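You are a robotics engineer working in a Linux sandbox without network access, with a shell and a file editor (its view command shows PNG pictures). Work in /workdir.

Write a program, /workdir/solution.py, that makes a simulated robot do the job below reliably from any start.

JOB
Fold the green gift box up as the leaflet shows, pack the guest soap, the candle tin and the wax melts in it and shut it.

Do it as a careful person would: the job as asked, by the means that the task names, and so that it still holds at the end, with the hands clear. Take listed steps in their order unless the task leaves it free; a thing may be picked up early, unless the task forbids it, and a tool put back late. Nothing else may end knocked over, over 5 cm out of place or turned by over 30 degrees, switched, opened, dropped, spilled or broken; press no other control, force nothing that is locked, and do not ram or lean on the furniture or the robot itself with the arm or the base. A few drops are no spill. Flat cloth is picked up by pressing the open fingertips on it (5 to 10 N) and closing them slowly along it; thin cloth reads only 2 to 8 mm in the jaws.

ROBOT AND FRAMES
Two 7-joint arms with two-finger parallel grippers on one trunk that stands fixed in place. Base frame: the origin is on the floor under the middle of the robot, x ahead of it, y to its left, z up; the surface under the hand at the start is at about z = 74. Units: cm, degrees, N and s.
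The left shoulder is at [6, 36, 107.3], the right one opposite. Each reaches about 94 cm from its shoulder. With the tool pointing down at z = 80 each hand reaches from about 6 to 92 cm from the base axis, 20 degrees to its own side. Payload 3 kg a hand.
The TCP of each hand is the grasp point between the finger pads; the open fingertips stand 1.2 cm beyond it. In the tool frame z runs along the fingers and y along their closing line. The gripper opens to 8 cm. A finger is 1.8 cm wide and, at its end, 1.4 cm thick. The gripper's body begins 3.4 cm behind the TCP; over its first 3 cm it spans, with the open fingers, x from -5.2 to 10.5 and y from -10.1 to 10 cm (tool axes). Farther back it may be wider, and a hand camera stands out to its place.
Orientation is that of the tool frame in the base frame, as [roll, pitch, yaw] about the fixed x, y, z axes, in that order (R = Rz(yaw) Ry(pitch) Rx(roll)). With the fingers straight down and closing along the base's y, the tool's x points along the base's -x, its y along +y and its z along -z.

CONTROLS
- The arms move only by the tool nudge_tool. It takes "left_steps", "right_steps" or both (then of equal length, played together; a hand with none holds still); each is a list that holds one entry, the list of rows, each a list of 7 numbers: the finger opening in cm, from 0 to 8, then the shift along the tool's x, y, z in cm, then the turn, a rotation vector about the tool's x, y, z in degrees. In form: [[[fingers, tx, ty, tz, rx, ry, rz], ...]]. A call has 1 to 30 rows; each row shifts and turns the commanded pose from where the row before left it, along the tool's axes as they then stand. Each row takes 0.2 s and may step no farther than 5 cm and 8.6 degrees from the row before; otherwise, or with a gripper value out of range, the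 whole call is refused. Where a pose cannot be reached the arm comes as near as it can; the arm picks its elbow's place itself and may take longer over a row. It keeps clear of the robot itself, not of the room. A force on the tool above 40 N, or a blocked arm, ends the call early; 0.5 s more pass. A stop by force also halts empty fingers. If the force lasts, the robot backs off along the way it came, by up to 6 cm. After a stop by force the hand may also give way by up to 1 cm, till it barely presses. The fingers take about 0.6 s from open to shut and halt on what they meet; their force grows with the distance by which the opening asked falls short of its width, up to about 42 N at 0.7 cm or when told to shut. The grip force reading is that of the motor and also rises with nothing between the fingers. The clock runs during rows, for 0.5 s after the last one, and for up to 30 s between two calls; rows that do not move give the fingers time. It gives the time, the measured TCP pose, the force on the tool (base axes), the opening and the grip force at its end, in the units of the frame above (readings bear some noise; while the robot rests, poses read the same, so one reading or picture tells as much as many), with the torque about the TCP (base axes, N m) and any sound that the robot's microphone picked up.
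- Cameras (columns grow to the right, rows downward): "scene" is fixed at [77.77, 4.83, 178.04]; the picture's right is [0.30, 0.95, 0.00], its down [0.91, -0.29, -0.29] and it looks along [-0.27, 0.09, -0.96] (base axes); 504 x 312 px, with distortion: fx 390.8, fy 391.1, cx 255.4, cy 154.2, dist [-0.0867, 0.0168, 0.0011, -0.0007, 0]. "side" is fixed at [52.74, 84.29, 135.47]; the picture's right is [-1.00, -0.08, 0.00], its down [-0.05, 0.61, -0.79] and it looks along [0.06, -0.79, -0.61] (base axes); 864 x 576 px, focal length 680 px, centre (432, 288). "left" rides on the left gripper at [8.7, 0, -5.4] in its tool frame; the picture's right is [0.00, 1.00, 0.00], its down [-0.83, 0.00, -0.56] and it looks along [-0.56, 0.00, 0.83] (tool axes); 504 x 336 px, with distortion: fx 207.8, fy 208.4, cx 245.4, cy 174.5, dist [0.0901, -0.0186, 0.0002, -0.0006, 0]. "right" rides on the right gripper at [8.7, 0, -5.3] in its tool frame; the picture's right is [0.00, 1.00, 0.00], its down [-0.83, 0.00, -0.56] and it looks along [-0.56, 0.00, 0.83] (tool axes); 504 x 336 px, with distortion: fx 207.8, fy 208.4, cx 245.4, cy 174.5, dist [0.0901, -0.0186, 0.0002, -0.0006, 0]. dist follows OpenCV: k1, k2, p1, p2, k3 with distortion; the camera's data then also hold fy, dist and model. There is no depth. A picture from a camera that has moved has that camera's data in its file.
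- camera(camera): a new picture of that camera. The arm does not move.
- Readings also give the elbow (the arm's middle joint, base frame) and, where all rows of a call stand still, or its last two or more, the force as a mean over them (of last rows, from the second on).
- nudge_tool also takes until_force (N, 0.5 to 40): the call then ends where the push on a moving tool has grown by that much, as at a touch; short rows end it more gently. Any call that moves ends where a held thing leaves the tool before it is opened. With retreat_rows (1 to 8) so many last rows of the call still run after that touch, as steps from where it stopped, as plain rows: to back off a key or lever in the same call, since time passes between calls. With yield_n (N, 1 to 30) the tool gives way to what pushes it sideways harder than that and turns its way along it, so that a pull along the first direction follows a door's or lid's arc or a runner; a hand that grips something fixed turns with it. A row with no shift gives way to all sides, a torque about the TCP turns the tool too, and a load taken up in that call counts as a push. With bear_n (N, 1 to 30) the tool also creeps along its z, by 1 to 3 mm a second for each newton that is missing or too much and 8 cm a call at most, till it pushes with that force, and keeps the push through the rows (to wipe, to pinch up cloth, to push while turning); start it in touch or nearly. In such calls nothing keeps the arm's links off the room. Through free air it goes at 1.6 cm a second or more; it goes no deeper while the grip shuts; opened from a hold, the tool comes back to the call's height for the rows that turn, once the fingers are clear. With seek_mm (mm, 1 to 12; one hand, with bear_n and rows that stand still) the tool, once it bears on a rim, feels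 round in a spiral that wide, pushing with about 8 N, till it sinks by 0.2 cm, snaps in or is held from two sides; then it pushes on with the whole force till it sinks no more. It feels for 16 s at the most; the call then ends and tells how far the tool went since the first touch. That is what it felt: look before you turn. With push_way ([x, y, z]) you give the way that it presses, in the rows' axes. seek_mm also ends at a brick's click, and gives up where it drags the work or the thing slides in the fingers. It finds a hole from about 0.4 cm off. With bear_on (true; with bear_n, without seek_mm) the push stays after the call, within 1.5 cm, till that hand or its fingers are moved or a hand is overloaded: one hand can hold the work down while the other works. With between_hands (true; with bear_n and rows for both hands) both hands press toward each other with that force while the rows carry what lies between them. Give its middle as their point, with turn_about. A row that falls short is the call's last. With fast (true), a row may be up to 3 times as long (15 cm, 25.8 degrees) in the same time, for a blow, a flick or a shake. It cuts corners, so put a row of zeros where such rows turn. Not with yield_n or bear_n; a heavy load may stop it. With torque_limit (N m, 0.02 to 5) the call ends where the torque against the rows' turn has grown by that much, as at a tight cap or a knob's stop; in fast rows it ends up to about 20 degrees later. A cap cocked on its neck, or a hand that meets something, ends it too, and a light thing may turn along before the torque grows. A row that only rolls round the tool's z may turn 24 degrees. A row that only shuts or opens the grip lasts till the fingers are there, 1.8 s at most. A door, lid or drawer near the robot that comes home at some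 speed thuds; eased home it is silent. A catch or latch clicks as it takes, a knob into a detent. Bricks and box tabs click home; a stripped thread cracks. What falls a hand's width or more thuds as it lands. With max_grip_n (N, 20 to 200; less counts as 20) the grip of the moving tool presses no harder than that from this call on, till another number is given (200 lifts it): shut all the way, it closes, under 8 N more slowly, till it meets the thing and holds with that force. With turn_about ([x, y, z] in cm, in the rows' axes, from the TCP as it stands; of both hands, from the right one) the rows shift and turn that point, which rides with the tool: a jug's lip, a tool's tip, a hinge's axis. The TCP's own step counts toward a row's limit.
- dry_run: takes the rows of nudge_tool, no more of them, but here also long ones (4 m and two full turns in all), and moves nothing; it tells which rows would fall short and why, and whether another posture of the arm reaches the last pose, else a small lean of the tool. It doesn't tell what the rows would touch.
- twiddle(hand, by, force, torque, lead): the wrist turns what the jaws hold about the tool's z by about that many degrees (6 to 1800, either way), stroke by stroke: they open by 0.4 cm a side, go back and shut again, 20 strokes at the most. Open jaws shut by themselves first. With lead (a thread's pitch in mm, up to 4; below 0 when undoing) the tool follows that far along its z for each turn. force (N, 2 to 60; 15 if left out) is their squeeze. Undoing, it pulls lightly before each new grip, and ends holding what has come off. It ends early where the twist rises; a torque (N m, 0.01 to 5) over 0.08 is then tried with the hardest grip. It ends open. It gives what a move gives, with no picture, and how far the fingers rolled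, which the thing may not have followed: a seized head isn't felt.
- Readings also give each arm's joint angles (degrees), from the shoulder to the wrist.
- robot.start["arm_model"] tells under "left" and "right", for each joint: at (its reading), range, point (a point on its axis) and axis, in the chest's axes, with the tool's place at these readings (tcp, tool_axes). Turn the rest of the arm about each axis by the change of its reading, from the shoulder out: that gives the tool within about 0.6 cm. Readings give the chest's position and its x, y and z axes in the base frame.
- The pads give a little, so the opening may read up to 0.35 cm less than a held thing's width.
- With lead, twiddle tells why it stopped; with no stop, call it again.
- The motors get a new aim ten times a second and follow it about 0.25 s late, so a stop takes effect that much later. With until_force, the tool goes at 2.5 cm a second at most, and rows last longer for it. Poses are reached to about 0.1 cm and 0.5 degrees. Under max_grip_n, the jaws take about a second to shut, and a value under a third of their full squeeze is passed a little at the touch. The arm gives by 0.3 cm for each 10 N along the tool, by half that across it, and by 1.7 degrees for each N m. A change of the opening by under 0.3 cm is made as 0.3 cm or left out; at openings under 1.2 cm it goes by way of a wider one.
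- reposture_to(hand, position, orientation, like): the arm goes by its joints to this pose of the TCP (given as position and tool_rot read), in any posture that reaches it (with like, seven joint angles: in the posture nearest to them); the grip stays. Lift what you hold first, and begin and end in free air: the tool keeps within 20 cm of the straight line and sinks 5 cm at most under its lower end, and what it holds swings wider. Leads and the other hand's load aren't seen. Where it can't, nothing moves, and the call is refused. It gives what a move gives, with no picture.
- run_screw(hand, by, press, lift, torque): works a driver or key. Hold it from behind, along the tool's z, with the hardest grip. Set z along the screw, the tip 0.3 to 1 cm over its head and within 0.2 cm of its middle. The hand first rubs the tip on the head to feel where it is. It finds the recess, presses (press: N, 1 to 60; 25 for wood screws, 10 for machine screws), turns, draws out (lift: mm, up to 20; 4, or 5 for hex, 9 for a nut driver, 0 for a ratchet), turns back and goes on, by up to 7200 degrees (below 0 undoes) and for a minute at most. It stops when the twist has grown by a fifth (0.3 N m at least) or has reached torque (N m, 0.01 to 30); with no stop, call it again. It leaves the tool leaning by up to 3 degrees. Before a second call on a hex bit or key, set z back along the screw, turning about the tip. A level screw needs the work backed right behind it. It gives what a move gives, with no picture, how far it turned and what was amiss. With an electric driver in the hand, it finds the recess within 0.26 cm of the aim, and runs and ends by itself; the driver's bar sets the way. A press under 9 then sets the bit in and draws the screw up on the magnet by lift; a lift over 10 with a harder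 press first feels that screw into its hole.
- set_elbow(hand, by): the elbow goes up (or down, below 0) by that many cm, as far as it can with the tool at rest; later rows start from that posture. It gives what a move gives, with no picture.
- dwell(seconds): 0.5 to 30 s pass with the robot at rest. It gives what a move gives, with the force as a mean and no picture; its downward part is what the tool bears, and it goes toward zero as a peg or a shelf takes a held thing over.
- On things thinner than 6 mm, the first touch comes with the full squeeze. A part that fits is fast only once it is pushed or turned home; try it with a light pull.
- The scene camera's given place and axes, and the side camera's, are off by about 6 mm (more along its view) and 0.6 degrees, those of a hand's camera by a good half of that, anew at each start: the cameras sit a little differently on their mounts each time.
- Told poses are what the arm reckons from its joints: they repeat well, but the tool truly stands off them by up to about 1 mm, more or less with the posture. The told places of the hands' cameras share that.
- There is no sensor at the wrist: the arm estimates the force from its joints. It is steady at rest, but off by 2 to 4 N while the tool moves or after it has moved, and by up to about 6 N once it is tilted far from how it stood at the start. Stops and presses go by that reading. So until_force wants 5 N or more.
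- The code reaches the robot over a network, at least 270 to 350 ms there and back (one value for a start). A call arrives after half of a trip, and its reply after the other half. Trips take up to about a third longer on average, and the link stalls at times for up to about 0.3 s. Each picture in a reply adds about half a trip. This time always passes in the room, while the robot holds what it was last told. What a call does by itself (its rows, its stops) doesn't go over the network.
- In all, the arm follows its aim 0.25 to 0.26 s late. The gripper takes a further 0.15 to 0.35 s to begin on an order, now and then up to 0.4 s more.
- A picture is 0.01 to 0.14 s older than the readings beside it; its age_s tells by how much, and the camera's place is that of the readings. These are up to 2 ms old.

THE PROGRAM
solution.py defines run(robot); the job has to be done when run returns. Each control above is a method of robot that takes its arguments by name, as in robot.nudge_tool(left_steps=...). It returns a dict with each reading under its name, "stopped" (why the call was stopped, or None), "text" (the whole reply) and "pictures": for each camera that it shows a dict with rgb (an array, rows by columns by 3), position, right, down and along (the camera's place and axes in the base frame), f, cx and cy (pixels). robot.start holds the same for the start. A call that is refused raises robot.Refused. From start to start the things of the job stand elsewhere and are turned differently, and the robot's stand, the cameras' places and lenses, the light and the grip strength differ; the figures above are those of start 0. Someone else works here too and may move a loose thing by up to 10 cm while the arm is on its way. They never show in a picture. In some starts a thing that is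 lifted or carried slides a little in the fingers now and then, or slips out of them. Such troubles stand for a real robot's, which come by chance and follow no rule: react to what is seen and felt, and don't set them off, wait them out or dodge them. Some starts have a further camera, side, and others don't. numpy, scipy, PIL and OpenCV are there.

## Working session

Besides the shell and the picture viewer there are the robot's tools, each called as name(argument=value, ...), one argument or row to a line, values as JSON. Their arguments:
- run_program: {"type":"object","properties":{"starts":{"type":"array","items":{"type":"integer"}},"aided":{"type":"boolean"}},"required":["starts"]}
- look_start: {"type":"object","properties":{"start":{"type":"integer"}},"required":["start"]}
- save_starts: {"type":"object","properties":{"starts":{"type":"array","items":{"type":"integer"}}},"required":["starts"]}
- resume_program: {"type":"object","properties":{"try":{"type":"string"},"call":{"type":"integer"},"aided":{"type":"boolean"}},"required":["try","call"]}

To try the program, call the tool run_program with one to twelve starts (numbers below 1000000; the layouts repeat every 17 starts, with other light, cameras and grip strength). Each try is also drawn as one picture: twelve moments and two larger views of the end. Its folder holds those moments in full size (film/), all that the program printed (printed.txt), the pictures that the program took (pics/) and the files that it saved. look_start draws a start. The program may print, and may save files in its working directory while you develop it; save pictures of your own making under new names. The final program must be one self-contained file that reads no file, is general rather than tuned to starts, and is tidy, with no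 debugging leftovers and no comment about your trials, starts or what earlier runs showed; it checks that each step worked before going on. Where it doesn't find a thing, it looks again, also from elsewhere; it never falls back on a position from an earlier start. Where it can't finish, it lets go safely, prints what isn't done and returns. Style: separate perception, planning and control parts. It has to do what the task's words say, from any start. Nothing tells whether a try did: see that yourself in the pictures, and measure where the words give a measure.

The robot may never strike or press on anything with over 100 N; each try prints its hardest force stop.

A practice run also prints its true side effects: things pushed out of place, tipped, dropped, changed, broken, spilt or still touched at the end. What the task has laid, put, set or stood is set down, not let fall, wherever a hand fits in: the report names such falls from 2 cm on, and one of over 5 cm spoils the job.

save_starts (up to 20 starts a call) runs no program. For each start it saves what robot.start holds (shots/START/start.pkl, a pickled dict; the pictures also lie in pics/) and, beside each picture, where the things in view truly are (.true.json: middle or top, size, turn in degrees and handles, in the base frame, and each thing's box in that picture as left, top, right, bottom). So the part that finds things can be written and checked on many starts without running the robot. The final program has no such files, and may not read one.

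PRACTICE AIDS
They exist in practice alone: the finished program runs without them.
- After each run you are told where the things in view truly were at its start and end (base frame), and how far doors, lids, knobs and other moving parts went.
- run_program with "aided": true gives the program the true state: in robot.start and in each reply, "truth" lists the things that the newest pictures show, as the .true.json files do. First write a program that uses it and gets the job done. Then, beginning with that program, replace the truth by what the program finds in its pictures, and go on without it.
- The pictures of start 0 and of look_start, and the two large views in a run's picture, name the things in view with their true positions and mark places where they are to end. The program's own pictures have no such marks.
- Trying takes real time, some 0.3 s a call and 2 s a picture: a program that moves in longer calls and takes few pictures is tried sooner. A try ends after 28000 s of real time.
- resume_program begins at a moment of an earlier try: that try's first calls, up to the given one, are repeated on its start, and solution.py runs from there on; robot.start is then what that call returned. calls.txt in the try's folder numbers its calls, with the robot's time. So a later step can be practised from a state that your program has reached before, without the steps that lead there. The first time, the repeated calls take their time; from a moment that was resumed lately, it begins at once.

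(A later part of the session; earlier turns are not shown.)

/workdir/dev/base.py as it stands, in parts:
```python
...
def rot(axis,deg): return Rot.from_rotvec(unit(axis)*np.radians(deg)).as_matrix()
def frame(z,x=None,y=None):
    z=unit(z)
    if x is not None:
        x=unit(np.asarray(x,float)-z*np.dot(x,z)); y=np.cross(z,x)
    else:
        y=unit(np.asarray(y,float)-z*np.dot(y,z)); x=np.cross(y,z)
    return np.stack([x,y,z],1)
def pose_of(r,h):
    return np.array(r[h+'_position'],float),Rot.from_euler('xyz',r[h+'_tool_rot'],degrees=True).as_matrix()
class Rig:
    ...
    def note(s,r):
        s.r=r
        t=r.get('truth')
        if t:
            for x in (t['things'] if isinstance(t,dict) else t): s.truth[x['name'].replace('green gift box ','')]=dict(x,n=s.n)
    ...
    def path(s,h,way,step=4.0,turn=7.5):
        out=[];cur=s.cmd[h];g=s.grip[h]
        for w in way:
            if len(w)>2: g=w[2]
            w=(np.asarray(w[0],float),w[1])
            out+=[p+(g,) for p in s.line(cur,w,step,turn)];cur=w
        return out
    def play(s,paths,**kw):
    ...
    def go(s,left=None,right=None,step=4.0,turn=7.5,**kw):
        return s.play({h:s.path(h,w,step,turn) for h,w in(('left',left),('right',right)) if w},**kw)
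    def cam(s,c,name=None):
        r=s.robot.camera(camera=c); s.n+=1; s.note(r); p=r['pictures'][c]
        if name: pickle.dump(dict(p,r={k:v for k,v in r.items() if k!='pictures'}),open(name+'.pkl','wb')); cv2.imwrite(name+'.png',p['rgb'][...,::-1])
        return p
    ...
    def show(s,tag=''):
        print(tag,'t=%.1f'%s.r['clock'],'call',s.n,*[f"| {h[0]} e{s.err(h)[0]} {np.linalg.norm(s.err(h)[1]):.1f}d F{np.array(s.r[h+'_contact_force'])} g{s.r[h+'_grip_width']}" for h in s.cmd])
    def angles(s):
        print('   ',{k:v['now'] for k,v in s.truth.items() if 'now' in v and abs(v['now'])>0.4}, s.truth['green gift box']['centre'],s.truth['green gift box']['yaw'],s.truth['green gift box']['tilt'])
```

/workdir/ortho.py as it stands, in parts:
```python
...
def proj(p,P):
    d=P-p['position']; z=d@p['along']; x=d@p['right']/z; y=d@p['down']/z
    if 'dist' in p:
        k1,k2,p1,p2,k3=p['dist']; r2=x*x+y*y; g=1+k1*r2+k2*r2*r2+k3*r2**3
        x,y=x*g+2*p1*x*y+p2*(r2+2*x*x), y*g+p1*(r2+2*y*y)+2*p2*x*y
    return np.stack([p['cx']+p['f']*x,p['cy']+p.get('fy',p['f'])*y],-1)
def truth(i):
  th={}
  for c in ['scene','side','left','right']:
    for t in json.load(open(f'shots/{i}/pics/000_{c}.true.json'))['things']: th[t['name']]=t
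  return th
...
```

View /workdir/v/a.png

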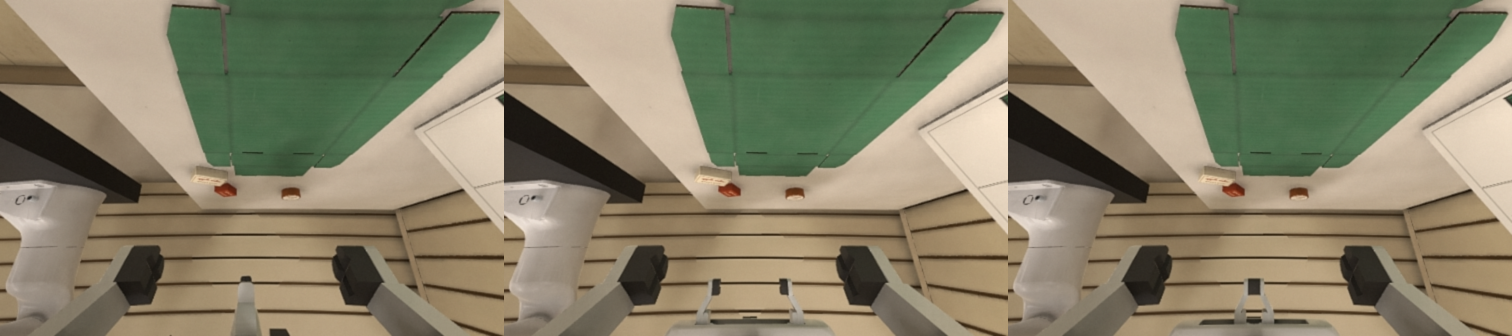

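View /workdir/runs/002_start6/film.png

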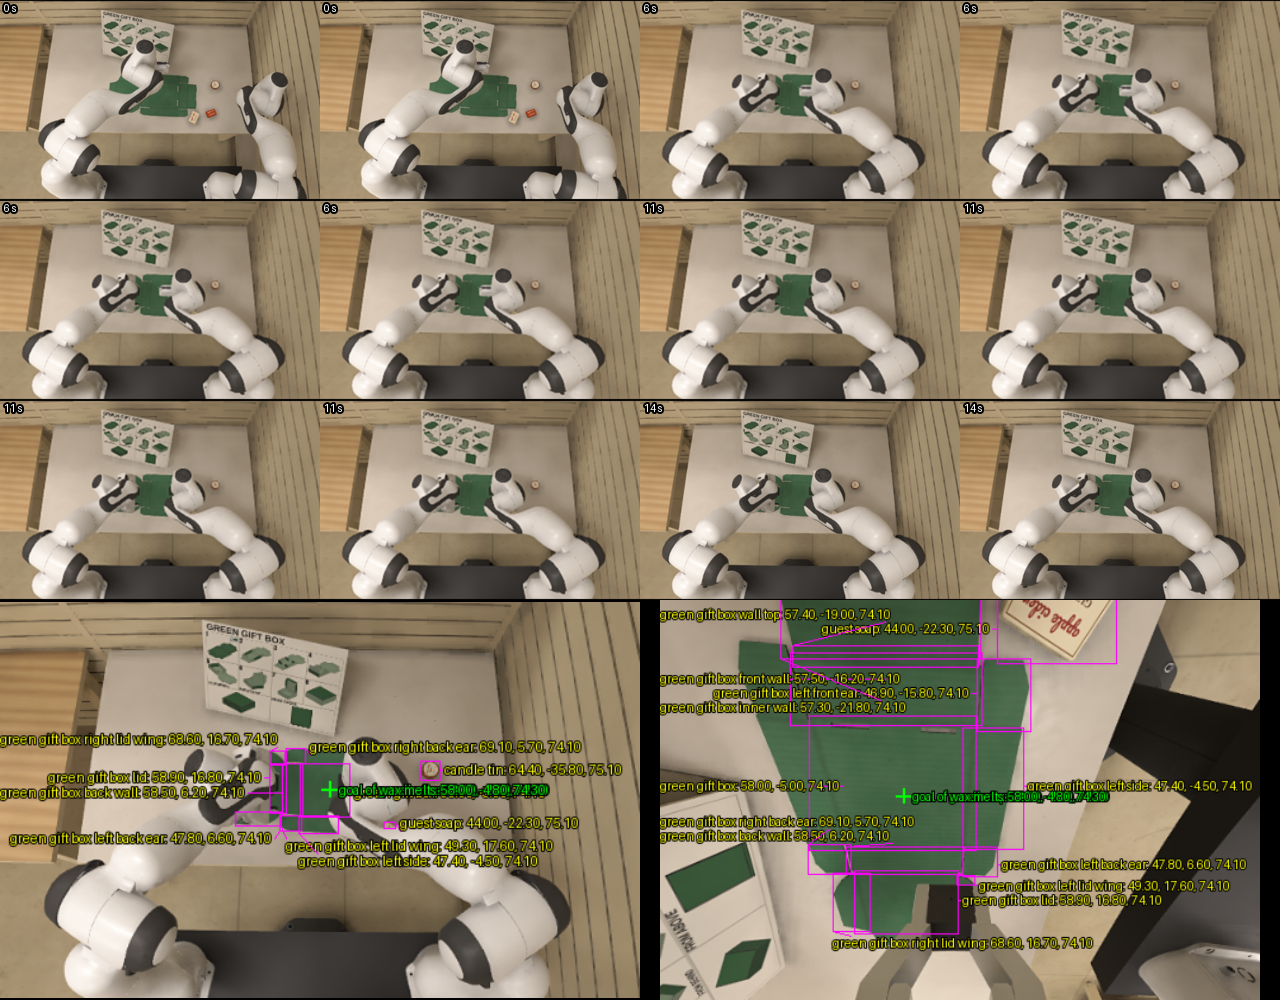

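```bash
cd /workdir; cat > dev/e1.py <<'E'
def run(robot):
    g=Rig(robot)
    c=robot.start['pictures']['side']; P,A,Rt,Dn=c['position'],c['along'],c['right'],c['down']
    g.go(left=[([54,40,112],g.cmd['left'][1])])
    for nm,d,off,x,gr in(('a',42,9,A,4),('b',42,9,Rt,4),('c',16,1,Rt,4),('d',14,1,A,4),('e',14,1,A,0)):
        R=frame(Dn,x=x)
        r=g.go(left=[(P+A*d+Dn*off,R,gr)]); g.show(nm); print(r['left_joint angles'])
        g.cam('side','s_'+nm)
E
cat dev/base.py dev/e1.py > solution.py
```

```text
(no output)
```

run_program(
  starts=[0],
  aided=true,
)

```text
start 0: the program ran to its end; ended at 19 s after 11 calls; force stops 0; side effects: none; picture: runs/003_start0/film.png
truly, at the start (base frame, cm): green gift box middle [54.9, 8.1, 74.1], turned 4.0 degrees; guest soap middle [69.3, -9.3, 75.1], turned -18.0 degrees; green gift box inside top [54.9, 8.3, 74.3], turned 4.0 degrees; candle tin middle [51.2, -20.0, 75.1], turned -138.0 degrees; wax melts middle [61.3, -27.9, 75.0], turned -2.0 degrees; green gift box right back ear middle [64.7, 20.0, 74.1], turned to 0.0 degrees (shut 90.0, open 0.0); green gift box back wall middle [54.1, 19.2, 74.1], turned to -0.0 degrees (shut 90.0, open 0.0); green gift box right lid wing middle [62.9, 30.9, 74.1], turned to 0.0 degrees (shut 90.0, open 0.0); gift box leaflet middle [83.7, 25.0, 87.3], turned -107.0 degrees; green gift box lid middle [53.3, 29.9, 74.1], turned to 0.0 degrees (shut 90.0, open 0.0); green gift box right side middle [65.5, 8.9, 74.1], turned to -0.0 degrees (shut 90.0, open 0.0); green gift box left back ear middle [43.5, 18.4, 74.1], turned to 0.0 degrees (shut 90.0, open 0.0); green gift box left lid wing middle [43.7, 29.5, 74.1], turned to 0.0 degrees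 (shut 90.0, open 0.0); green gift box lid flap middle [52.6, 40.0, 74.1], turned to 0.0 degrees (shut 90.0, open 0.0); green gift box left side middle [44.2, 7.3, 74.1], turned to -0.0 degrees (shut 90.0, open 0.0); green gift box inner wall middle [56.1, -8.7, 74.1], turned to 0.0 degrees (shut 90.0, open 0.0)
truly, at the end (base frame, cm): green gift box middle [54.9, 8.1, 74.1], turned 4.0 degrees; guest soap middle [69.3, -9.3, 75.1], turned -18.0 degrees; green gift box inside top [54.9, 8.3, 74.3], turned 4.0 degrees; candle tin middle [51.2, -20.0, 75.1], turned -138.0 degrees; wax melts middle [61.3, -27.9, 75.0], turned -2.0 degrees; green gift box inner wall middle [56.1, -8.7, 74.1], turned to 0.0 degrees (shut 90.0, open 0.0); green gift box wall top middle [55.9, -5.9, 74.1], turned to -0.0 degrees (shut 90.0, open 0.0); green gift box right front ear middle [66.3, -2.4, 74.1], turned to -0.0 degrees (shut 90.0, open 0.0); green gift box front wall middle [55.7, -3.1, 74.1], turned to -0.0 degrees (shut 90.0, open 0.0); green gift box left front ear middle [45.1, -3.9, 74.1], turned to -0.0 degrees (shut 90.0, open 0.0)
truly, parts that move: green gift box right back ear turns from 90 (shut) to 0 (open) degrees: 0 at the start, 0 to 0 on the way, 0 at the end; green gift box back wall turns from 90 (shut) to 0 (open) degrees: -0 at the start, -0 to -0 on the way, -0 at the end; green gift box right lid wing turns from 90 (shut) to 0 (open) degrees: 0 at the start, 0 to 0 on the way, 0 at the end; green gift box lid turns from 90 (shut) to 0 (open) degrees: 0 at the start, 0 to 0 on the way, 0 at the end; green gift box right side turns from 90 (shut) to 0 (open) degrees: -0 at the start, -0 to -0 on the way, -0 at the end; green gift box left back ear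 turns from 90 (shut) to 0 (open) degrees: 0 at the start, 0 to 0 on the way, 0 at the end; green gift box left lid wing turns from 90 (shut) to 0 (open) degrees: 0 at the start, 0 to 0 on the way, 0 at the end; green gift box lid flap turns from 90 (shut) to 0 (open) degrees: 0 at the start, 0 to 0 on the way, 0 at the end
a t=5.6 call 2 | l e[0.07 0.04 0.05] 0.2d F[-2.3 -0.9  0. ] g3.99 | r e[-0.01  0.02  0.01] 0.0d F[0.3 1.2 0.1] g8.02
[-18.6, -0.9, 5.4, 130.0, -47.0, 55.0, 110.9]
b t=9.6 call 4 | l e[0.03 0.05 0.05] 0.3d F[-0.8  0.  -1. ] g3.99 | r e[-0.01  0.02  0.01] 0.0d F[0.5 1.5 0.1] g8.02
[-17.6, -0.8, 4.4, 129.8, -46.9, 55.4, 20.5]
c t=12.4 call 6 | l e[ 0.02  0.03 -0.03] 0.3d F[-0.1 -0.2 -0.3] g3.99 | r e[0.   0.01 0.  ] 0.0d F[ 1.8  1.6 -0.9] g8.02
[-23.6, -3.1, -4.4, 103.7, -37.2, 67.8, -12.3]
d t=16.4 call 8 | l e[ 0.05 -0.03 -0.03] 0.4d F[-1.3 -1.  -0.1] g3.99 | r e[0.   0.01 0.  ] 0.0d F[ 2.   0.9 -1.3] g8.02
[-25.1, -2.1, -4.3, 101.3, -36.9, 67.8, 75.9]
e t=18.3 call 10 | l e[ 0.03 -0.02  0.  ] 0.2d F[-1.8 -0.7  0. ] g0.0 | r e[-0.01  0.02  0.01] 0.0d F[ 1.9  0.9 -1.2] g8.02
[-25.1, -2.2, -4.3, 101.3, -36.9, 67.8, 75.6]
```

```bash
cd /workdir; cat > grid.py <<'E'
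import pickle,cv2,numpy as np,sys
sys.path.insert(0,'dev')
from base import *
from ortho import proj
def rect(name,ax,lo,hi,S,fix=0):
    p=pickle.load(open(name,'rb')); t,R=pose_of(p['r'],'left')
    A,Z=np.meshgrid(np.arange(lo[0],hi[0],1/S),np.arange(lo[1],hi[1],1/S))
    P=t+A[...,None]*R[:,ax]+Z[...,None]*R[:,2]+fix*R[:,1-ax]
    m=proj(p,P).astype(np.float32)
    o=cv2.remap(p['rgb'][...,::-1].copy(),m[...,0]-.5,m[...,1]-.5,cv2.INTER_CUBIC)
    st=1 if S>40 else 2
    for a in range(int(lo[0]),int(hi[0]),st):
        x=int((a-lo[0])*S); cv2.putText(o,str(a),(x,12),0,.4,(0,0,255))
        for z in range(int(lo[1]),int(hi[1]),st):
            y=int((z-lo[1])*S); cv2.circle(o,(x,y),1,(0,0,255),-1)
    for z in range(int(lo[1]),int(hi[1]),st): cv2.putText(o,str(z),(0,int((z-lo[1])*S)),0,.4,(0,0,255))
    return o
d='runs/003_start0/'
cv2.imwrite('v/a.png',np.hstack([rect(d+'s_a.pkl',1,(-16,-26),(16,4),24),rect(d+'s_b.pkl',0,(-16,-26),(16,4),24)]))
cv2.imwrite('v/b.png',np.hstack([rect(d+'s_d.pkl',1,(-5,-6),(5,3),64),rect(d+'s_e.pkl',1,(-3,-6),(3,3),64),rect(d+'s_c.pkl',0,(-4,-6),(4,3),64,fix=-3)]))
E
python3 grid.py
```

```text
Traceback (most recent call last):
  File "/workdir/grid.py", line 19, in <module>
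    cv2.imwrite('v/a.png',np.hstack([rect(d+'s_a.pkl',1,(-16,-26),(16,4),24),rect(d+'s_b.pkl',0,(-16,-26),(16,4),24)]))
                                     ~~~~^^^^^^^^^^^^^^^^^^^^^^^^^^^^^^^^^^^
  File "/workdir/grid.py", line 6, in rect
    p=pickle.load(open(name,'rb')); t,R=pose_of(p['r'],'left')
                                        ~~~~~~~^^^^^^^^^^^^^^^
  File "/workdir/dev/base.py", line 16, in pose_of
    return np.array(r[h+'_position'],float),Rot.from_euler('xyz',r[h+'_tool_rot'],degrees=True).as_matrix()
                    ~^^^^^^^^^^^^^^^
KeyError: 'left_position'
```

View /workdir/v/a.png

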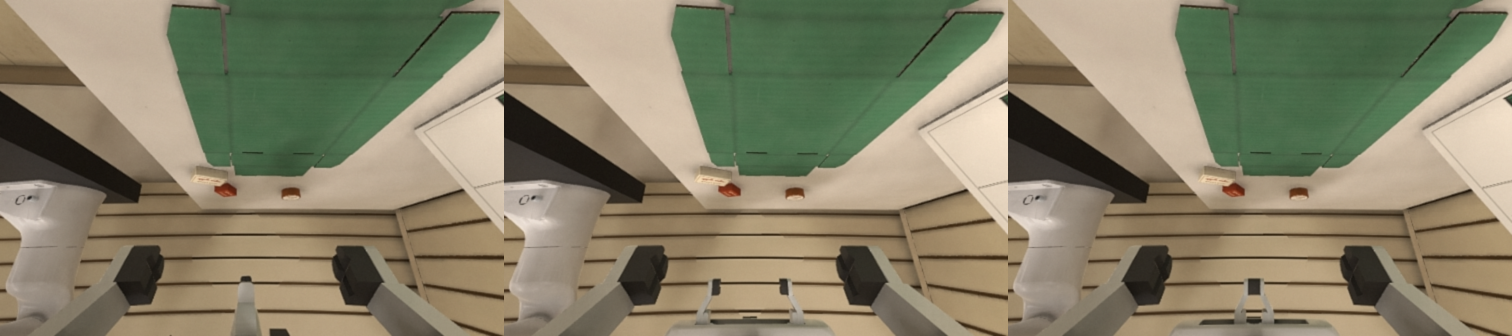

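View /workdir/v/b.png

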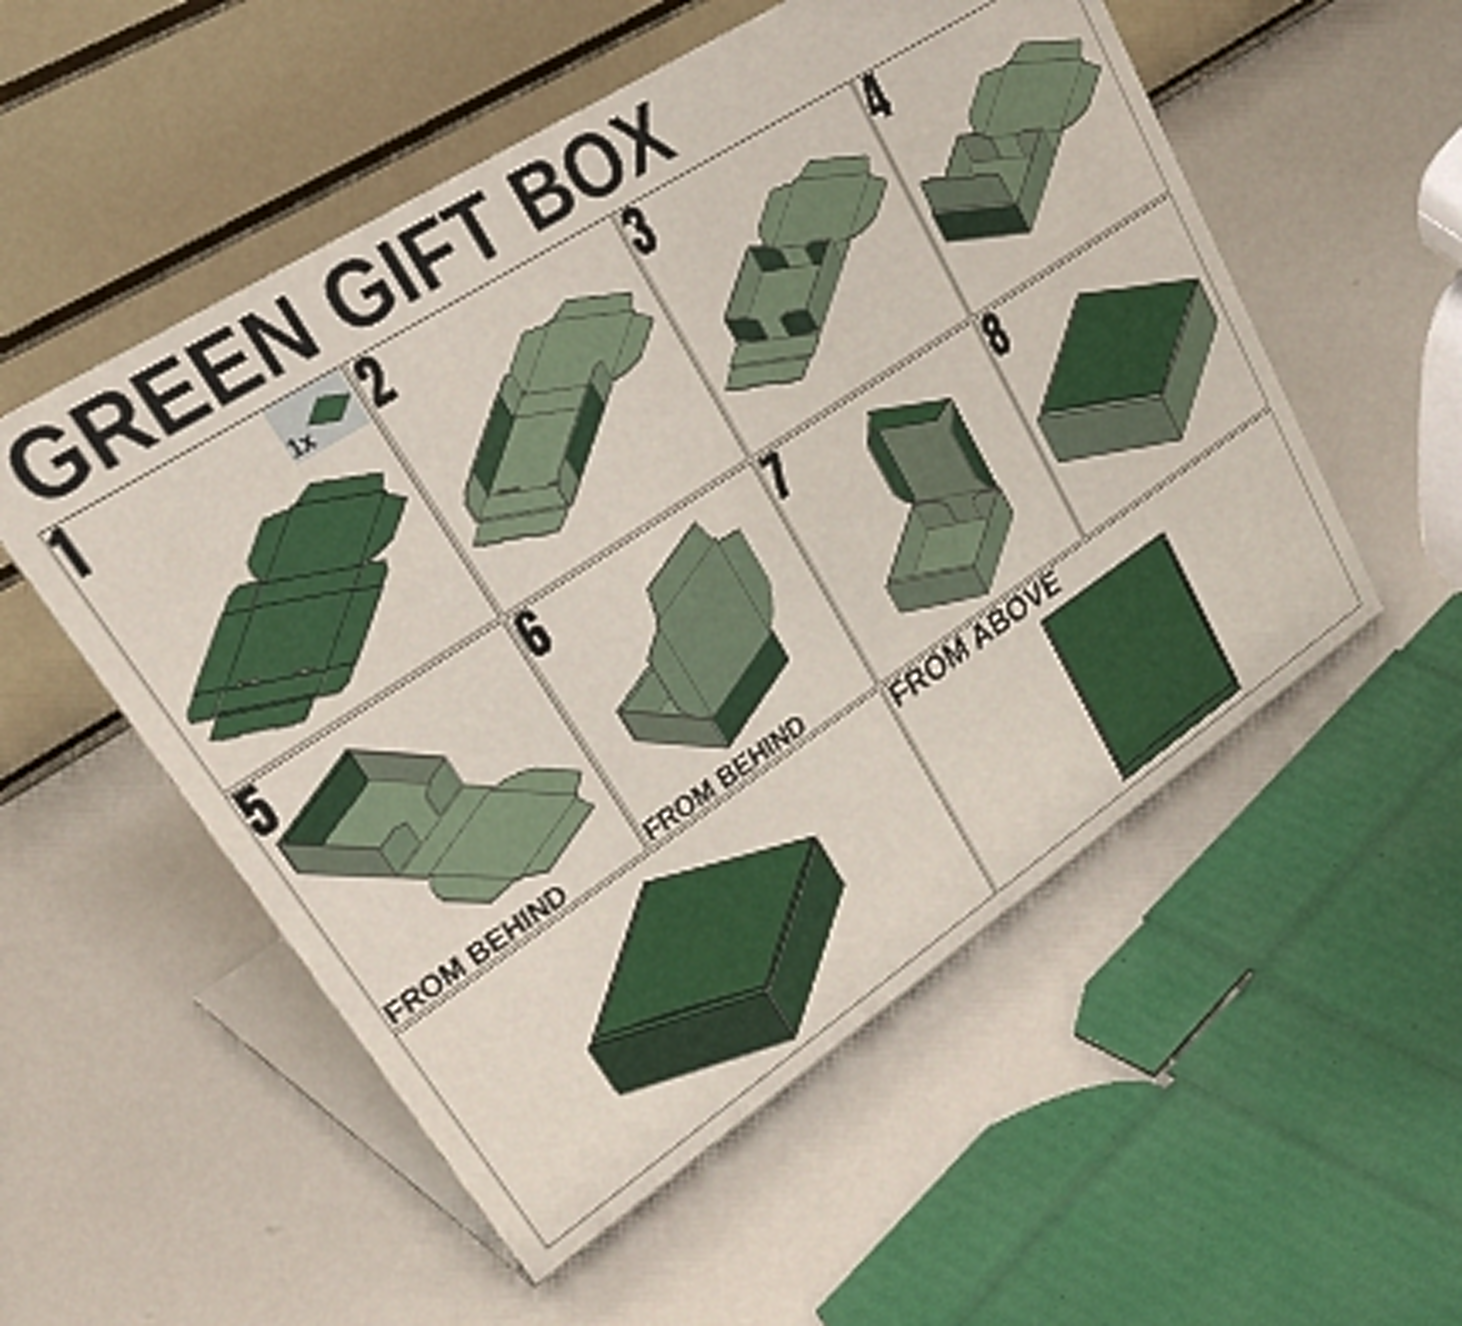

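```bash
cd /workdir; python3 - <<'E'
import re
s=open('grid.py').read()
s=s.replace("t,R=pose_of(p['r'],'left')","d,off,x={'a':(42,9,'along'),'b':(42,9,'right'),'c':(16,1,'right'),'d':(14,1,'along'),'e':(14,1,'along')}[name[-5]]; t=p['position']+p['along']*d+p['down']*off; R=frame(p['down'],x=p[x])")
open('grid.py','w').write(s)
import pickle
print({k:(v if k!='truth' else 0) for k,v in pickle.load(open('runs/003_start0/s_a.pkl','rb'))['r'].items()})
E
rm v/a.png v/b.png; python3 grid.py
```

```text
{'stopped': None, 'text': 'taken', 'taken': '', 'truth': 0}
```

View /workdir/v/a.png

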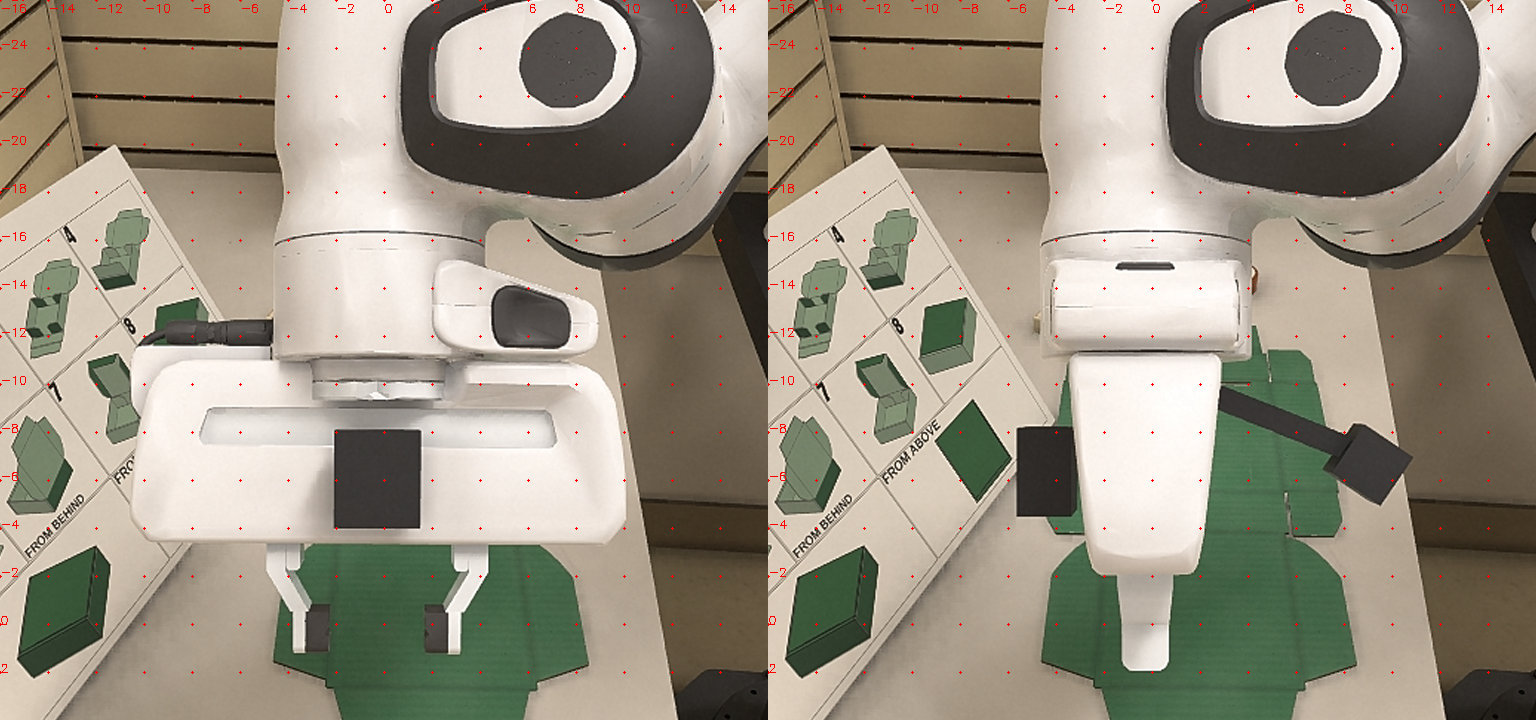

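View /workdir/v/b.png

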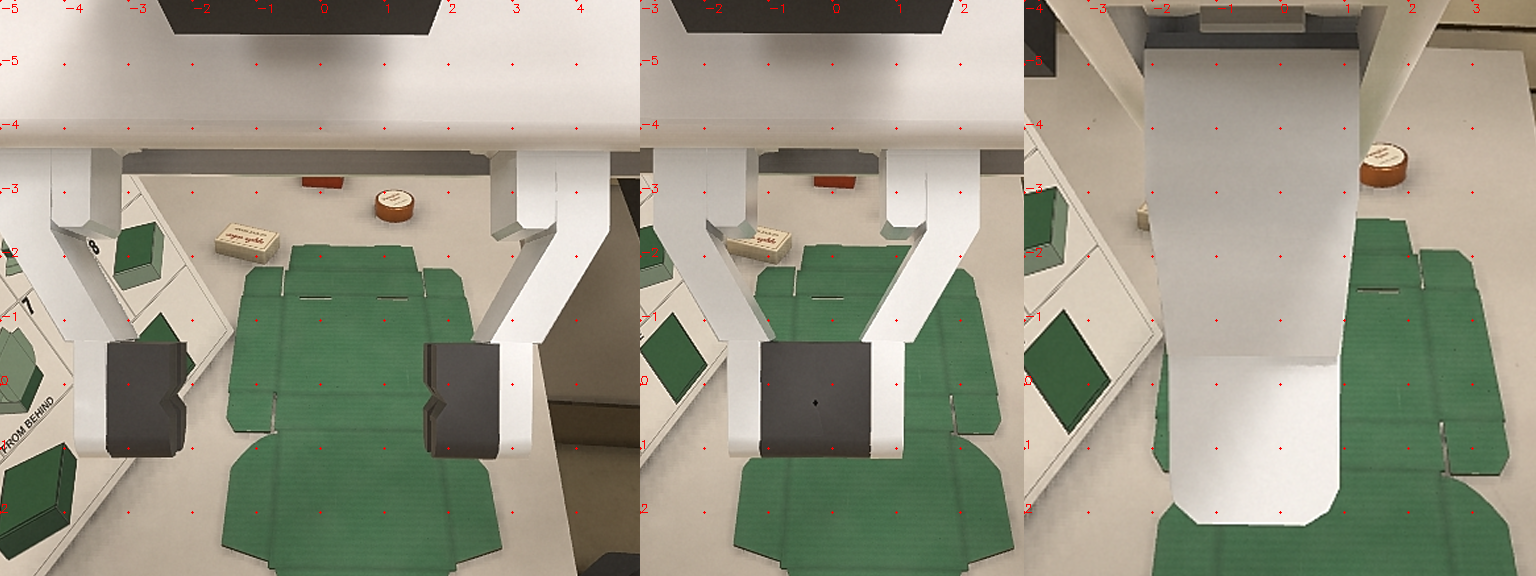

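```bash
cd /workdir; sed -i 's/^        s.r=r$/        if "clock" in r: s.r=r/' dev/base.py; cat >> dev/base.py <<'E'
class Box:
    def __init__(s,g):
        b=g.truth['green gift box']; s.c=np.array([b['centre'][0],b['centre'][1],74.]); a=np.radians(b['yaw'])
        s.R=rot([0,0,1],b['yaw'])
    def p(s,u,v,z): return s.c+s.R@np.array([u,v,z],float)
    def d(s,u,v,z): return s.R@np.array([u,v,z],float)
    def loc(s,p): return s.R.T@(np.asarray(p)-s.c)
    def F(s,z,x=None,y=None): return s.R@frame(z,x=x,y=y)
def tip(p,R,pt): return (np.asarray(p)-R@np.array(pt,float),R)
E
cat > dev/e1.py <<'E'
def run(robot):
    g=Rig(robot); B=Box(g)
    RR=B.F([0,0.25,-1],x=[0,-1,0]); RL=B.F([0,0,-1],x=[0,1,0])
    g.go(left=[(B.p(-17,5,15),RL,0)],right=[(B.p(0,-6,15),RR,0)]); g.show()
    g.go(left=[(B.p(-15.2,5,2),RL,0)],right=[(B.p(0,-6,2.5),RR,0)]); g.show()
    g.go(right=[(B.p(0,-6,0.5),RR,0)],step=.3,until_force=8); g.show(); print(B.loc(g.r['right_position']))
    p=g.cmd['right'][0]
    g.go(right=[(p-[0,0,.3],RR)]); g.show(); print(B.loc(g.r['right_position']))
    g.go(left=[(B.p(-15.2,5,0.5),RL,0)],step=.2,until_force=5); g.show(); print(B.loc(g.r['left_position']))
    z=B.loc(g.r['left_position'])[2]+.08
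    g.go(left=[(B.p(-15.2,5,z),RL,0)]); g.show(); print(B.loc(g.r['left_position']))
    for u in np.arange(-14.8,-14.15,.1):
        g.go(left=[(B.p(u,5,z),RL,0)]); g.show(); print(u,B.loc(g.r['left_position'])); 
    g.angles()
    for a in (3,6,10,15,20,30,40,50,60):
        c,s=np.cos(np.radians(a)),np.sin(np.radians(a))
        g.go(left=[(B.p(u+5*(1-c),5,z+5*s),RL,0)],step=.3); g.show(str(a)); g.angles()
    g.cam('side','s_a'); g.angles()
    g.go(left=[(B.p(-17,5,z+5*s),RL,0)],step=.5); g.show(); g.angles()
    for i in range(3):
        g.note(robot.dwell(seconds=5)); g.angles()
E
cat dev/base.py dev/e1.py > solution.py
```

```text
(no output)
```

run_program(
  starts=[6],
  aided=true,
)

```text
start 6: the program ran to its end; ended at 51 s after 27 calls; force stops 0; side effects: gift set is still touched; picture: runs/004_start6/film.png
truly, at the start (base frame, cm): green gift box middle [58.0, -5.0, 74.1], turned -2.0 degrees; guest soap middle [44.0, -22.3, 75.1], turned -26.0 degrees; green gift box inside top [58.0, -4.8, 74.3], turned -2.0 degrees; candle tin middle [64.4, -35.8, 75.1], turned -15.0 degrees; wax melts middle [46.7, -32.6, 75.0], turned 111.0 degrees; green gift box back wall middle [58.5, 6.2, 74.1], turned to -0.0 degrees (shut 90.0, open 0.0); green gift box right back ear middle [69.1, 5.7, 74.1], turned to 0.0 degrees (shut 90.0, open 0.0); green gift box right side middle [68.7, -5.4, 74.1], turned to -0.0 degrees (shut 90.0, open 0.0); green gift box lid middle [58.9, 16.8, 74.1], turned to 0.0 degrees (shut 90.0, open 0.0); green gift box left back ear middle [47.8, 6.6, 74.1], turned to 0.0 degrees (shut 90.0, open 0.0); green gift box right lid wing middle [68.6, 16.7, 74.1], turned to 0.0 degrees (shut 90.0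, open 0.0); green gift box left side middle [47.4, -4.5, 74.1], turned to -0.0 degrees (shut 90.0, open 0.0); green gift box left lid wing middle [49.3, 17.6, 74.1], turned to 0.0 degrees (shut 90.0, open 0.0); green gift box front wall middle [57.5, -16.2, 74.1], turned to -0.0 degrees (shut 90.0, open 0.0); gift box leaflet middle [89.5, 11.9, 87.3], turned -103.0 degrees; green gift box right front ear middle [68.2, -16.7, 74.1], turned to -0.0 degrees (shut 90.0, open 0.0)
truly, at the end (base frame, cm): green gift box middle [58.2, -5.0, 74.2], turned -2.0 degrees; guest soap middle [44.0, -22.3, 75.1], turned -26.0 degrees; green gift box inside top [58.2, -4.8, 74.3], turned -2.0 degrees; candle tin middle [64.4, -35.8, 75.1], turned -15.0 degrees; wax melts middle [46.7, -32.6, 75.0], turned 111.0 degrees; green gift box front wall middle [57.8, -16.1, 74.2], turned to 0.0 degrees (shut 90.0, open 0.0); green gift box wall top middle [57.7, -19.0, 74.2], turned to -0.0 degrees (shut 90.0, open 0.0); green gift box left side middle [47.6, -4.5, 74.2], turned to 0.1 degrees (shut 90.0, open 0.0); green gift box left back ear middle [48.0, 6.6, 74.2], turned to 0.0 degrees (shut 90.0, open 0.0); green gift box inner wall middle [57.6, -21.8, 74.2], turned to -0.0 degrees (shut 90.0, open 0.0); green gift box left front ear middle [47.1, -15.8, 74.2], turned to 0.0 degrees (shut 90.0, open 0.0); green gift box right front ear middle [68.4, -16.6, 74.2], turned to 0.0 degrees (shut 90.0, open 0.0); green gift box right side middle [68.9, -5.4, 74.2], turned to 0.0 degrees (shut 90.0, open 0.0); green gift box back wall middle [58.7, 6.2, 74.1], turned to -0.0 degrees (shut 90.0, open 0.0); green gift box left lid wing middle [49.5, 17.6, 74.1], turned to 0.0 degrees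 (shut 90.0, open 0.0); green gift box right back ear middle [69.3, 5.7, 74.2], turned to -0.0 degrees (shut 90.0, open 0.0)
truly, parts that move: green gift box back wall turns from 90 (shut) to 0 (open) degrees: -0 at the start, -0 to -0 on the way, -0 at the end; green gift box right back ear turns from 90 (shut) to 0 (open) degrees: 0 at the start, 0 to 0 on the way, -0 at the end; green gift box right side turns from 90 (shut) to 0 (open) degrees: -0 at the start, -0 to -0 on the way, 0 at the end; green gift box lid turns from 90 (shut) to 0 (open) degrees: 0 at the start, 0 to 0 on the way, 0 at the end; green gift box left back ear turns from 90 (shut) to 0 (open) degrees: 0 at the start, 0 to 0 on the way, 0 at the end; green gift box right lid wing turns from 90 (shut) to 0 (open) degrees: 0 at the start, 0 to 0 on the way, 0 at the end; green gift box left side turns from 90 (shut) to 0 (open) degrees: -0 at the start, -0 to 0.1 on the way, 0.1 at the end; green gift box left lid wing turns from 90 (shut) to 0 (open) degrees: 0 at the start, 0 to 0 on the way, 0 at the end

-14.700000000000001 [-14.67   5.02   1.37]
 t=14.2 call 9 | l e[0.01 0.03 0.  ] 0.2d F[-1.  -0.3  0.9] g0.0 | r e[0.  0.  0.3] 0.2d F[ 0.1  0.9 -0.8] g0.0
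-14.600000000000001 [-14.59   5.03   1.35]
 t=15.2 call 10 | l e[ 0.02  0.01 -0.01] 0.2d F[-1.1  0.   0.9] g0.0 | r e[0.  0.  0.3] 0.2d F[ 0.   0.8 -0.5] g0.0
-14.500000000000002 [-14.48   5.01   1.34]
 t=16.3 call 11 | l e[0.01 0.02 0.  ] 0.2d F[-1.1 -0.2  0.8] g0.0 | r e[0.  0.  0.3] 0.2d F[-0.1  0.7 -0.3] g0.0
-14.400000000000002 [-14.39   5.02   1.35]
 t=17.3 call 12 | l e[ 0.02  0.03 -0.01] 0.2d F[-0.9 -0.3  0.8] g0.0 | r e[0.01 0.   0.3 ] 0.2d F[ 0.3  1.  -0.9] g0.0
-14.300000000000002 [-14.28   5.03   1.34]
 t=18.4 call 13 | l e[ 0.01  0.04 -0.01] 0.2d F[-1.3 -0.3  1.1] g0.0 | r e[0.  0.  0.3] 0.2d F[ 0.2  0.9 -0.5] g0.0
-14.200000000000003 [-14.19   5.04   1.34]
    {} [58.2, -5.0, 74.2] -2.0 0
3 t=19.4 call 14 | l e[ 0.    0.04 -0.02] 0.2d F[-1.  -0.4  0.6] g0.0 | r e[0.  0.  0.3] 0.2d F[ 0.   0.8 -0.6] g0.0
    {} [58.2, -5.0, 74.2] -2.0 0
6 t=20.4 call 15 | l e[-0.04  0.04 -0.04] 0.2d F[-0.9  0.1  0.7] g0.0 | r e[0.  0.  0.3] 0.2d F[-0.1  0.9 -0.9] g0.0
    {} [58.2, -5.0, 74.2] -2.0 0
10 t=21.6 call 16 | l e[ 0.02  0.05 -0.04] 0.2d F[-1.3 -0.3  0.4] g0.0 | r e[0.  0.  0.3] 0.2d F[ 0.2  0.8 -1.1] g0.0
    {} [58.2, -5.0, 74.2] -2.0 0
15 t=22.9 call 17 | l e[ 0.03  0.04 -0.06] 0.2d F[-1.3 -0.1  0.2] g0.0 | r e[0.  0.  0.3] 0.2d F[-0.1  0.6 -0.3] g0.0
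    {} [58.2, -5.0, 74.2] -2.0 0
20 t=24.1 call 18 | l e[-0.    0.04 -0.01] 0.1d F[-0.9  0.5  0.4] g0.0 | r e[0.  0.  0.3] 0.2d F[ 0.   0.8 -0.9] g0.0
    {} [58.2, -5.0, 74.2] -2.0 0
30 t=25.5 call 19 | l e[-0.03  0.06 -0.03] 0.2d F[-0.6 -0.2  0. ] g0.0 | r e[0.  0.  0.3] 0.2d F[ 0.2  0.7 -1. ] g0.0
    {} [58.2, -5.0, 74.2] -2.0 0
40 t=27.0 call 20 | l e[ 0.01  0.09 -0.05] 0.2d F[0.1 0.4 0.1] g0.0 | r e[0.  0.  0.3] 0.2d F[-0.2  1.  -0.4] g0.0
    {} [58.2, -5.0, 74.2] -2.0 0
50 t=28.4 call 21 | l e[-0.01  0.06 -0.07] 0.2d F[-0.1  0.4  0.7] g0.0 | r e[0.  0.  0.3] 0.2d F[ 0.   1.3 -0.6] g0.0
    {} [58.2, -5.0, 74.2] -2.0 0
60 t=29.9 call 22 | l e[ 0.03  0.01 -0.  ] 0.2d F[0.1 0.9 1.2] g0.0 | r e[0.  0.  0.3] 0.2d F[-0.2  1.  -0.4] g0.0
    {} [58.2, -5.0, 74.2] -2.0 0
    {} [58.2, -5.0, 74.2] -2.0 0
 t=33.4 call 24 | l e[ 0.02 -0.01 -0.03] 0.2d F[-0.8 -1.  -0.3] g0.0 | r e[0.  0.  0.3] 0.2d F[-0.1  1.4 -0.4] g0.0
    {} [58.2, -5.0, 74.2] -2.0 0
    {} [58.2, -5.0, 74.2] -2.0 0
    {} [58.2, -5.0, 74.2] -2.0 0
    {} [58.2, -5.0, 74.2] -2.0 0
```

```bash
cd /workdir; cat runs/$(ls runs|tail -1)/printed.txt
```

```text
 t=3.3 call 1 | l e[ 0.03  0.04 -0.07] 0.2d F[-0.1  1.   0.4] g0.0 | r e[ 0.01 -0.   -0.05] 0.1d F[ 0.   1.3 -1.5] g0.0
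 t=4.9 call 2 | l e[ 0.08 -0.01 -0.03] 0.2d F[-1.7  0.7  0.6] g0.0 | r e[ 0.04 -0.   -0.04] 0.2d F[ 1.   2.3 -0.5] g0.0
STOP stopped in row 6 (right hand): the force on the tool changed by as much as was asked; the commanded pose now lies on the row's line, as far along as the tool got
 t=6.9 call 3 | l e[ 0.06  0.   -0.01] 0.2d F[-1.8  0.5  0.6] g0.0 | r e[0. 0. 0.] 0.0d F[ 0.6  0.9 -0.4] g0.0
[ 0.05 -6.04  1.73]
 t=7.9 call 4 | l e[0.05 0.   0.  ] 0.2d F[-1.8  0.6  0.5] g0.0 | r e[0.   0.   0.29] 0.1d F[-2.   0.   5.9] g0.0
[ 0.05 -6.04  1.72]
STOP stopped in row 7 (left hand): the force on the tool changed by as much as was asked; the commanded pose now lies on the row's line, as far along as the tool got
 t=10.1 call 5 | l e[0. 0. 0.] 0.0d F[-1.  -0.1  0.6] g0.0 | r e[-0.01  0.    0.3 ] 0.2d F[-0.1  0.8 -0.5] g0.0
[-15.14   4.98   1.27]
 t=11.1 call 6 | l e[-0.01  0.06  0.03] 0.2d F[-0.8 -0.3  0.6] g0.0 | r e[0.  0.  0.3] 0.2d F[ 0.   0.8 -0.4] g0.0
[-15.22   5.06   1.38]
 t=12.1 call 7 | l e[ 0.02  0.04 -0.01] 0.2d F[-0.8 -0.5  0.7] g0.0 | r e[0.  0.  0.3] 0.2d F[-0.3  0.6 -0.3] g0.0
-14.8 [-14.78   5.04   1.34]
 t=13.2 call 8 | l e[0.03 0.02 0.02] 0.2d F[-1.3 -0.4  0.5] g0.0 | r e[0.  0.  0.3] 0.2d F[ 0.2  1.  -1.1] g0.0
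-14.700000000000001 [-14.67   5.02   1.37]
 t=14.2 call 9 | l e[0.01 0.03 0.  ] 0.2d F[-1.  -0.3  0.9] g0.0 | r e[0.  0.  0.3] 0.2d F[ 0.1  0.9 -0.8] g0.0
-14.600000000000001 [-14.59   5.03   1.35]
 t=15.2 call 10 | l e[ 0.02  0.01 -0.01] 0.2d F[-1.1  0.   0.9] g0.0 | r e[0.  0.  0.3] 0.2d F[ 0.   0.8 -0.5] g0.0
-14.500000000000002 [-14.48   5.01   1.34]
 t=16.3 call 11 | l e[0.01 0.02 0.  ] 0.2d F[-1.1 -0.2  0.8] g0.0 | r e[0.  0.  0.3] 0.2d F[-0.1  0.7 -0.3] g0.0
-14.400000000000002 [-14.39   5.02   1.35]
 t=17.3 call 12 | l e[ 0.02  0.03 -0.01] 0.2d F[-0.9 -0.3  0.8] g0.0 | r e[0.01 0.   0.3 ] 0.2d F[ 0.3  1.  -0.9] g0.0
-14.300000000000002 [-14.28   5.03   1.34]
 t=18.4 call 13 | l e[ 0.01  0.04 -0.01] 0.2d F[-1.3 -0.3  1.1] g0.0 | r e[0.  0.  0.3] 0.2d F[ 0.2  0.9 -0.5] g0.0
-14.200000000000003 [-14.19   5.04   1.34]
    {} [58.2, -5.0, 74.2] -2.0 0
3 t=19.4 call 14 | l e[ 0.    0.04 -0.02] 0.2d F[-1.  -0.4  0.6] g0.0 | r e[0.  0.  0.3] 0.2d F[ 0.   0.8 -0.6] g0.0
    {} [58.2, -5.0, 74.2] -2.0 0
6 t=20.4 call 15 | l e[-0.04  0.04 -0.04] 0.2d F[-0.9  0.1  0.7] g0.0 | r e[0.  0.  0.3] 0.2d F[-0.1  0.9 -0.9] g0.0
    {} [58.2, -5.0, 74.2] -2.0 0
10 t=21.6 call 16 | l e[ 0.02  0.05 -0.04] 0.2d F[-1.3 -0.3  0.4] g0.0 | r e[0.  0.  0.3] 0.2d F[ 0.2  0.8 -1.1] g0.0
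    {} [58.2, -5.0, 74.2] -2.0 0
15 t=22.9 call 17 | l e[ 0.03  0.04 -0.06] 0.2d F[-1.3 -0.1  0.2] g0.0 | r e[0.  0.  0.3] 0.2d F[-0.1  0.6 -0.3] g0.0
    {} [58.2, -5.0, 74.2] -2.0 0
20 t=24.1 call 18 | l e[-0.    0.04 -0.01] 0.1d F[-0.9  0.5  0.4] g0.0 | r e[0.  0.  0.3] 0.2d F[ 0.   0.8 -0.9] g0.0
    {} [58.2, -5.0, 74.2] -2.0 0
30 t=25.5 call 19 | l e[-0.03  0.06 -0.03] 0.2d F[-0.6 -0.2  0. ] g0.0 | r e[0.  0.  0.3] 0.2d F[ 0.2  0.7 -1. ] g0.0
    {} [58.2, -5.0, 74.2] -2.0 0
40 t=27.0 call 20 | l e[ 0.01  0.09 -0.05] 0.2d F[0.1 0.4 0.1] g0.0 | r e[0.  0.  0.3] 0.2d F[-0.2  1.  -0.4] g0.0
    {} [58.2, -5.0, 74.2] -2.0 0
50 t=28.4 call 21 | l e[-0.01  0.06 -0.07] 0.2d F[-0.1  0.4  0.7] g0.0 | r e[0.  0.  0.3] 0.2d F[ 0.   1.3 -0.6] g0.0
    {} [58.2, -5.0, 74.2] -2.0 0
60 t=29.9 call 22 | l e[ 0.03  0.01 -0.  ] 0.2d F[0.1 0.9 1.2] g0.0 | r e[0.  0.  0.3] 0.2d F[-0.2  1.  -0.4] g0.0
    {} [58.2, -5.0, 74.2] -2.0 0
    {} [58.2, -5.0, 74.2] -2.0 0
 t=33.4 call 24 | l e[ 0.02 -0.01 -0.03] 0.2d F[-0.8 -1.  -0.3] g0.0 | r e[0.  0.  0.3] 0.2d F[-0.1  1.4 -0.4] g0.0
    {} [58.2, -5.0, 74.2] -2.0 0
    {} [58.2, -5.0, 74.2] -2.0 0
    {} [58.2, -5.0, 74.2] -2.0 0
    {} [58.2, -5.0, 74.2] -2.0 0
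```

```bash
cd /workdir; cat >> dev/base.py <<'E'
def brief(g,B,tag=''):
    a={k:v['now'] for k,v in g.truth.items() if 'now' in v and abs(v['now'])>0.4 and v['n']==g.n}
    b=g.truth['green gift box']
    print(tag,*[f"{h[0]}{B.loc(g.r[h+'_position'])} F{np.round(B.R.T@g.r[h+'_contact_force'],0)}" for h in g.cmd],a,b['centre'],b['yaw'],b['tilt'],g.r.get('sound',''))
def still(g,h,n): return [g.cmd[h]+(g.grip[h],)]*n
E
cat > dev/e1.py <<'E'
def run(robot):
    g=Rig(robot); B=Box(g)
    RR=B.F([0,0.25,-1],x=[0,-1,0]); RL=B.F([0,0,-1],x=[0,1,0])
    g.go(left=[(B.p(-17,5,15),RL,0),(B.p(-15.2,5,2),RL,0)],right=[(B.p(0,-6,15),RR,0),(B.p(0,-6,2.),RR,0)])
    r=g.play({'right':still(g,'right',8)},bear_n=20,bear_on=True); brief(g,B); print(r['text'][:300])
    z=1.33
    g.go(left=[(B.p(-15.2,5,z),RL,0)]);  brief(g,B)
    for u in np.arange(-14.6,-14.15,.1):
        g.go(left=[(B.p(u,5,z),RL,0)]); brief(g,B,'%.1f'%u)
    for a in (3,6,10,15,20,30,40,50,60):
        c,s=np.cos(np.radians(a)),np.sin(np.radians(a))
        g.go(left=[(B.p(u+5*(1-c),5,z+5*s),RL,0)],step=.3); brief(g,B,a)
    g.cam('side','s_a')
    g.go(left=[(B.p(-17,5,z+5*s),RL,0)],step=.5); brief(g,B)
    for i in range(2):
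        g.n+=1;g.note(robot.dwell(seconds=5)); brief(g,B)
E
cat dev/base.py dev/e1.py > solution.py
```

```text
(no output)
```

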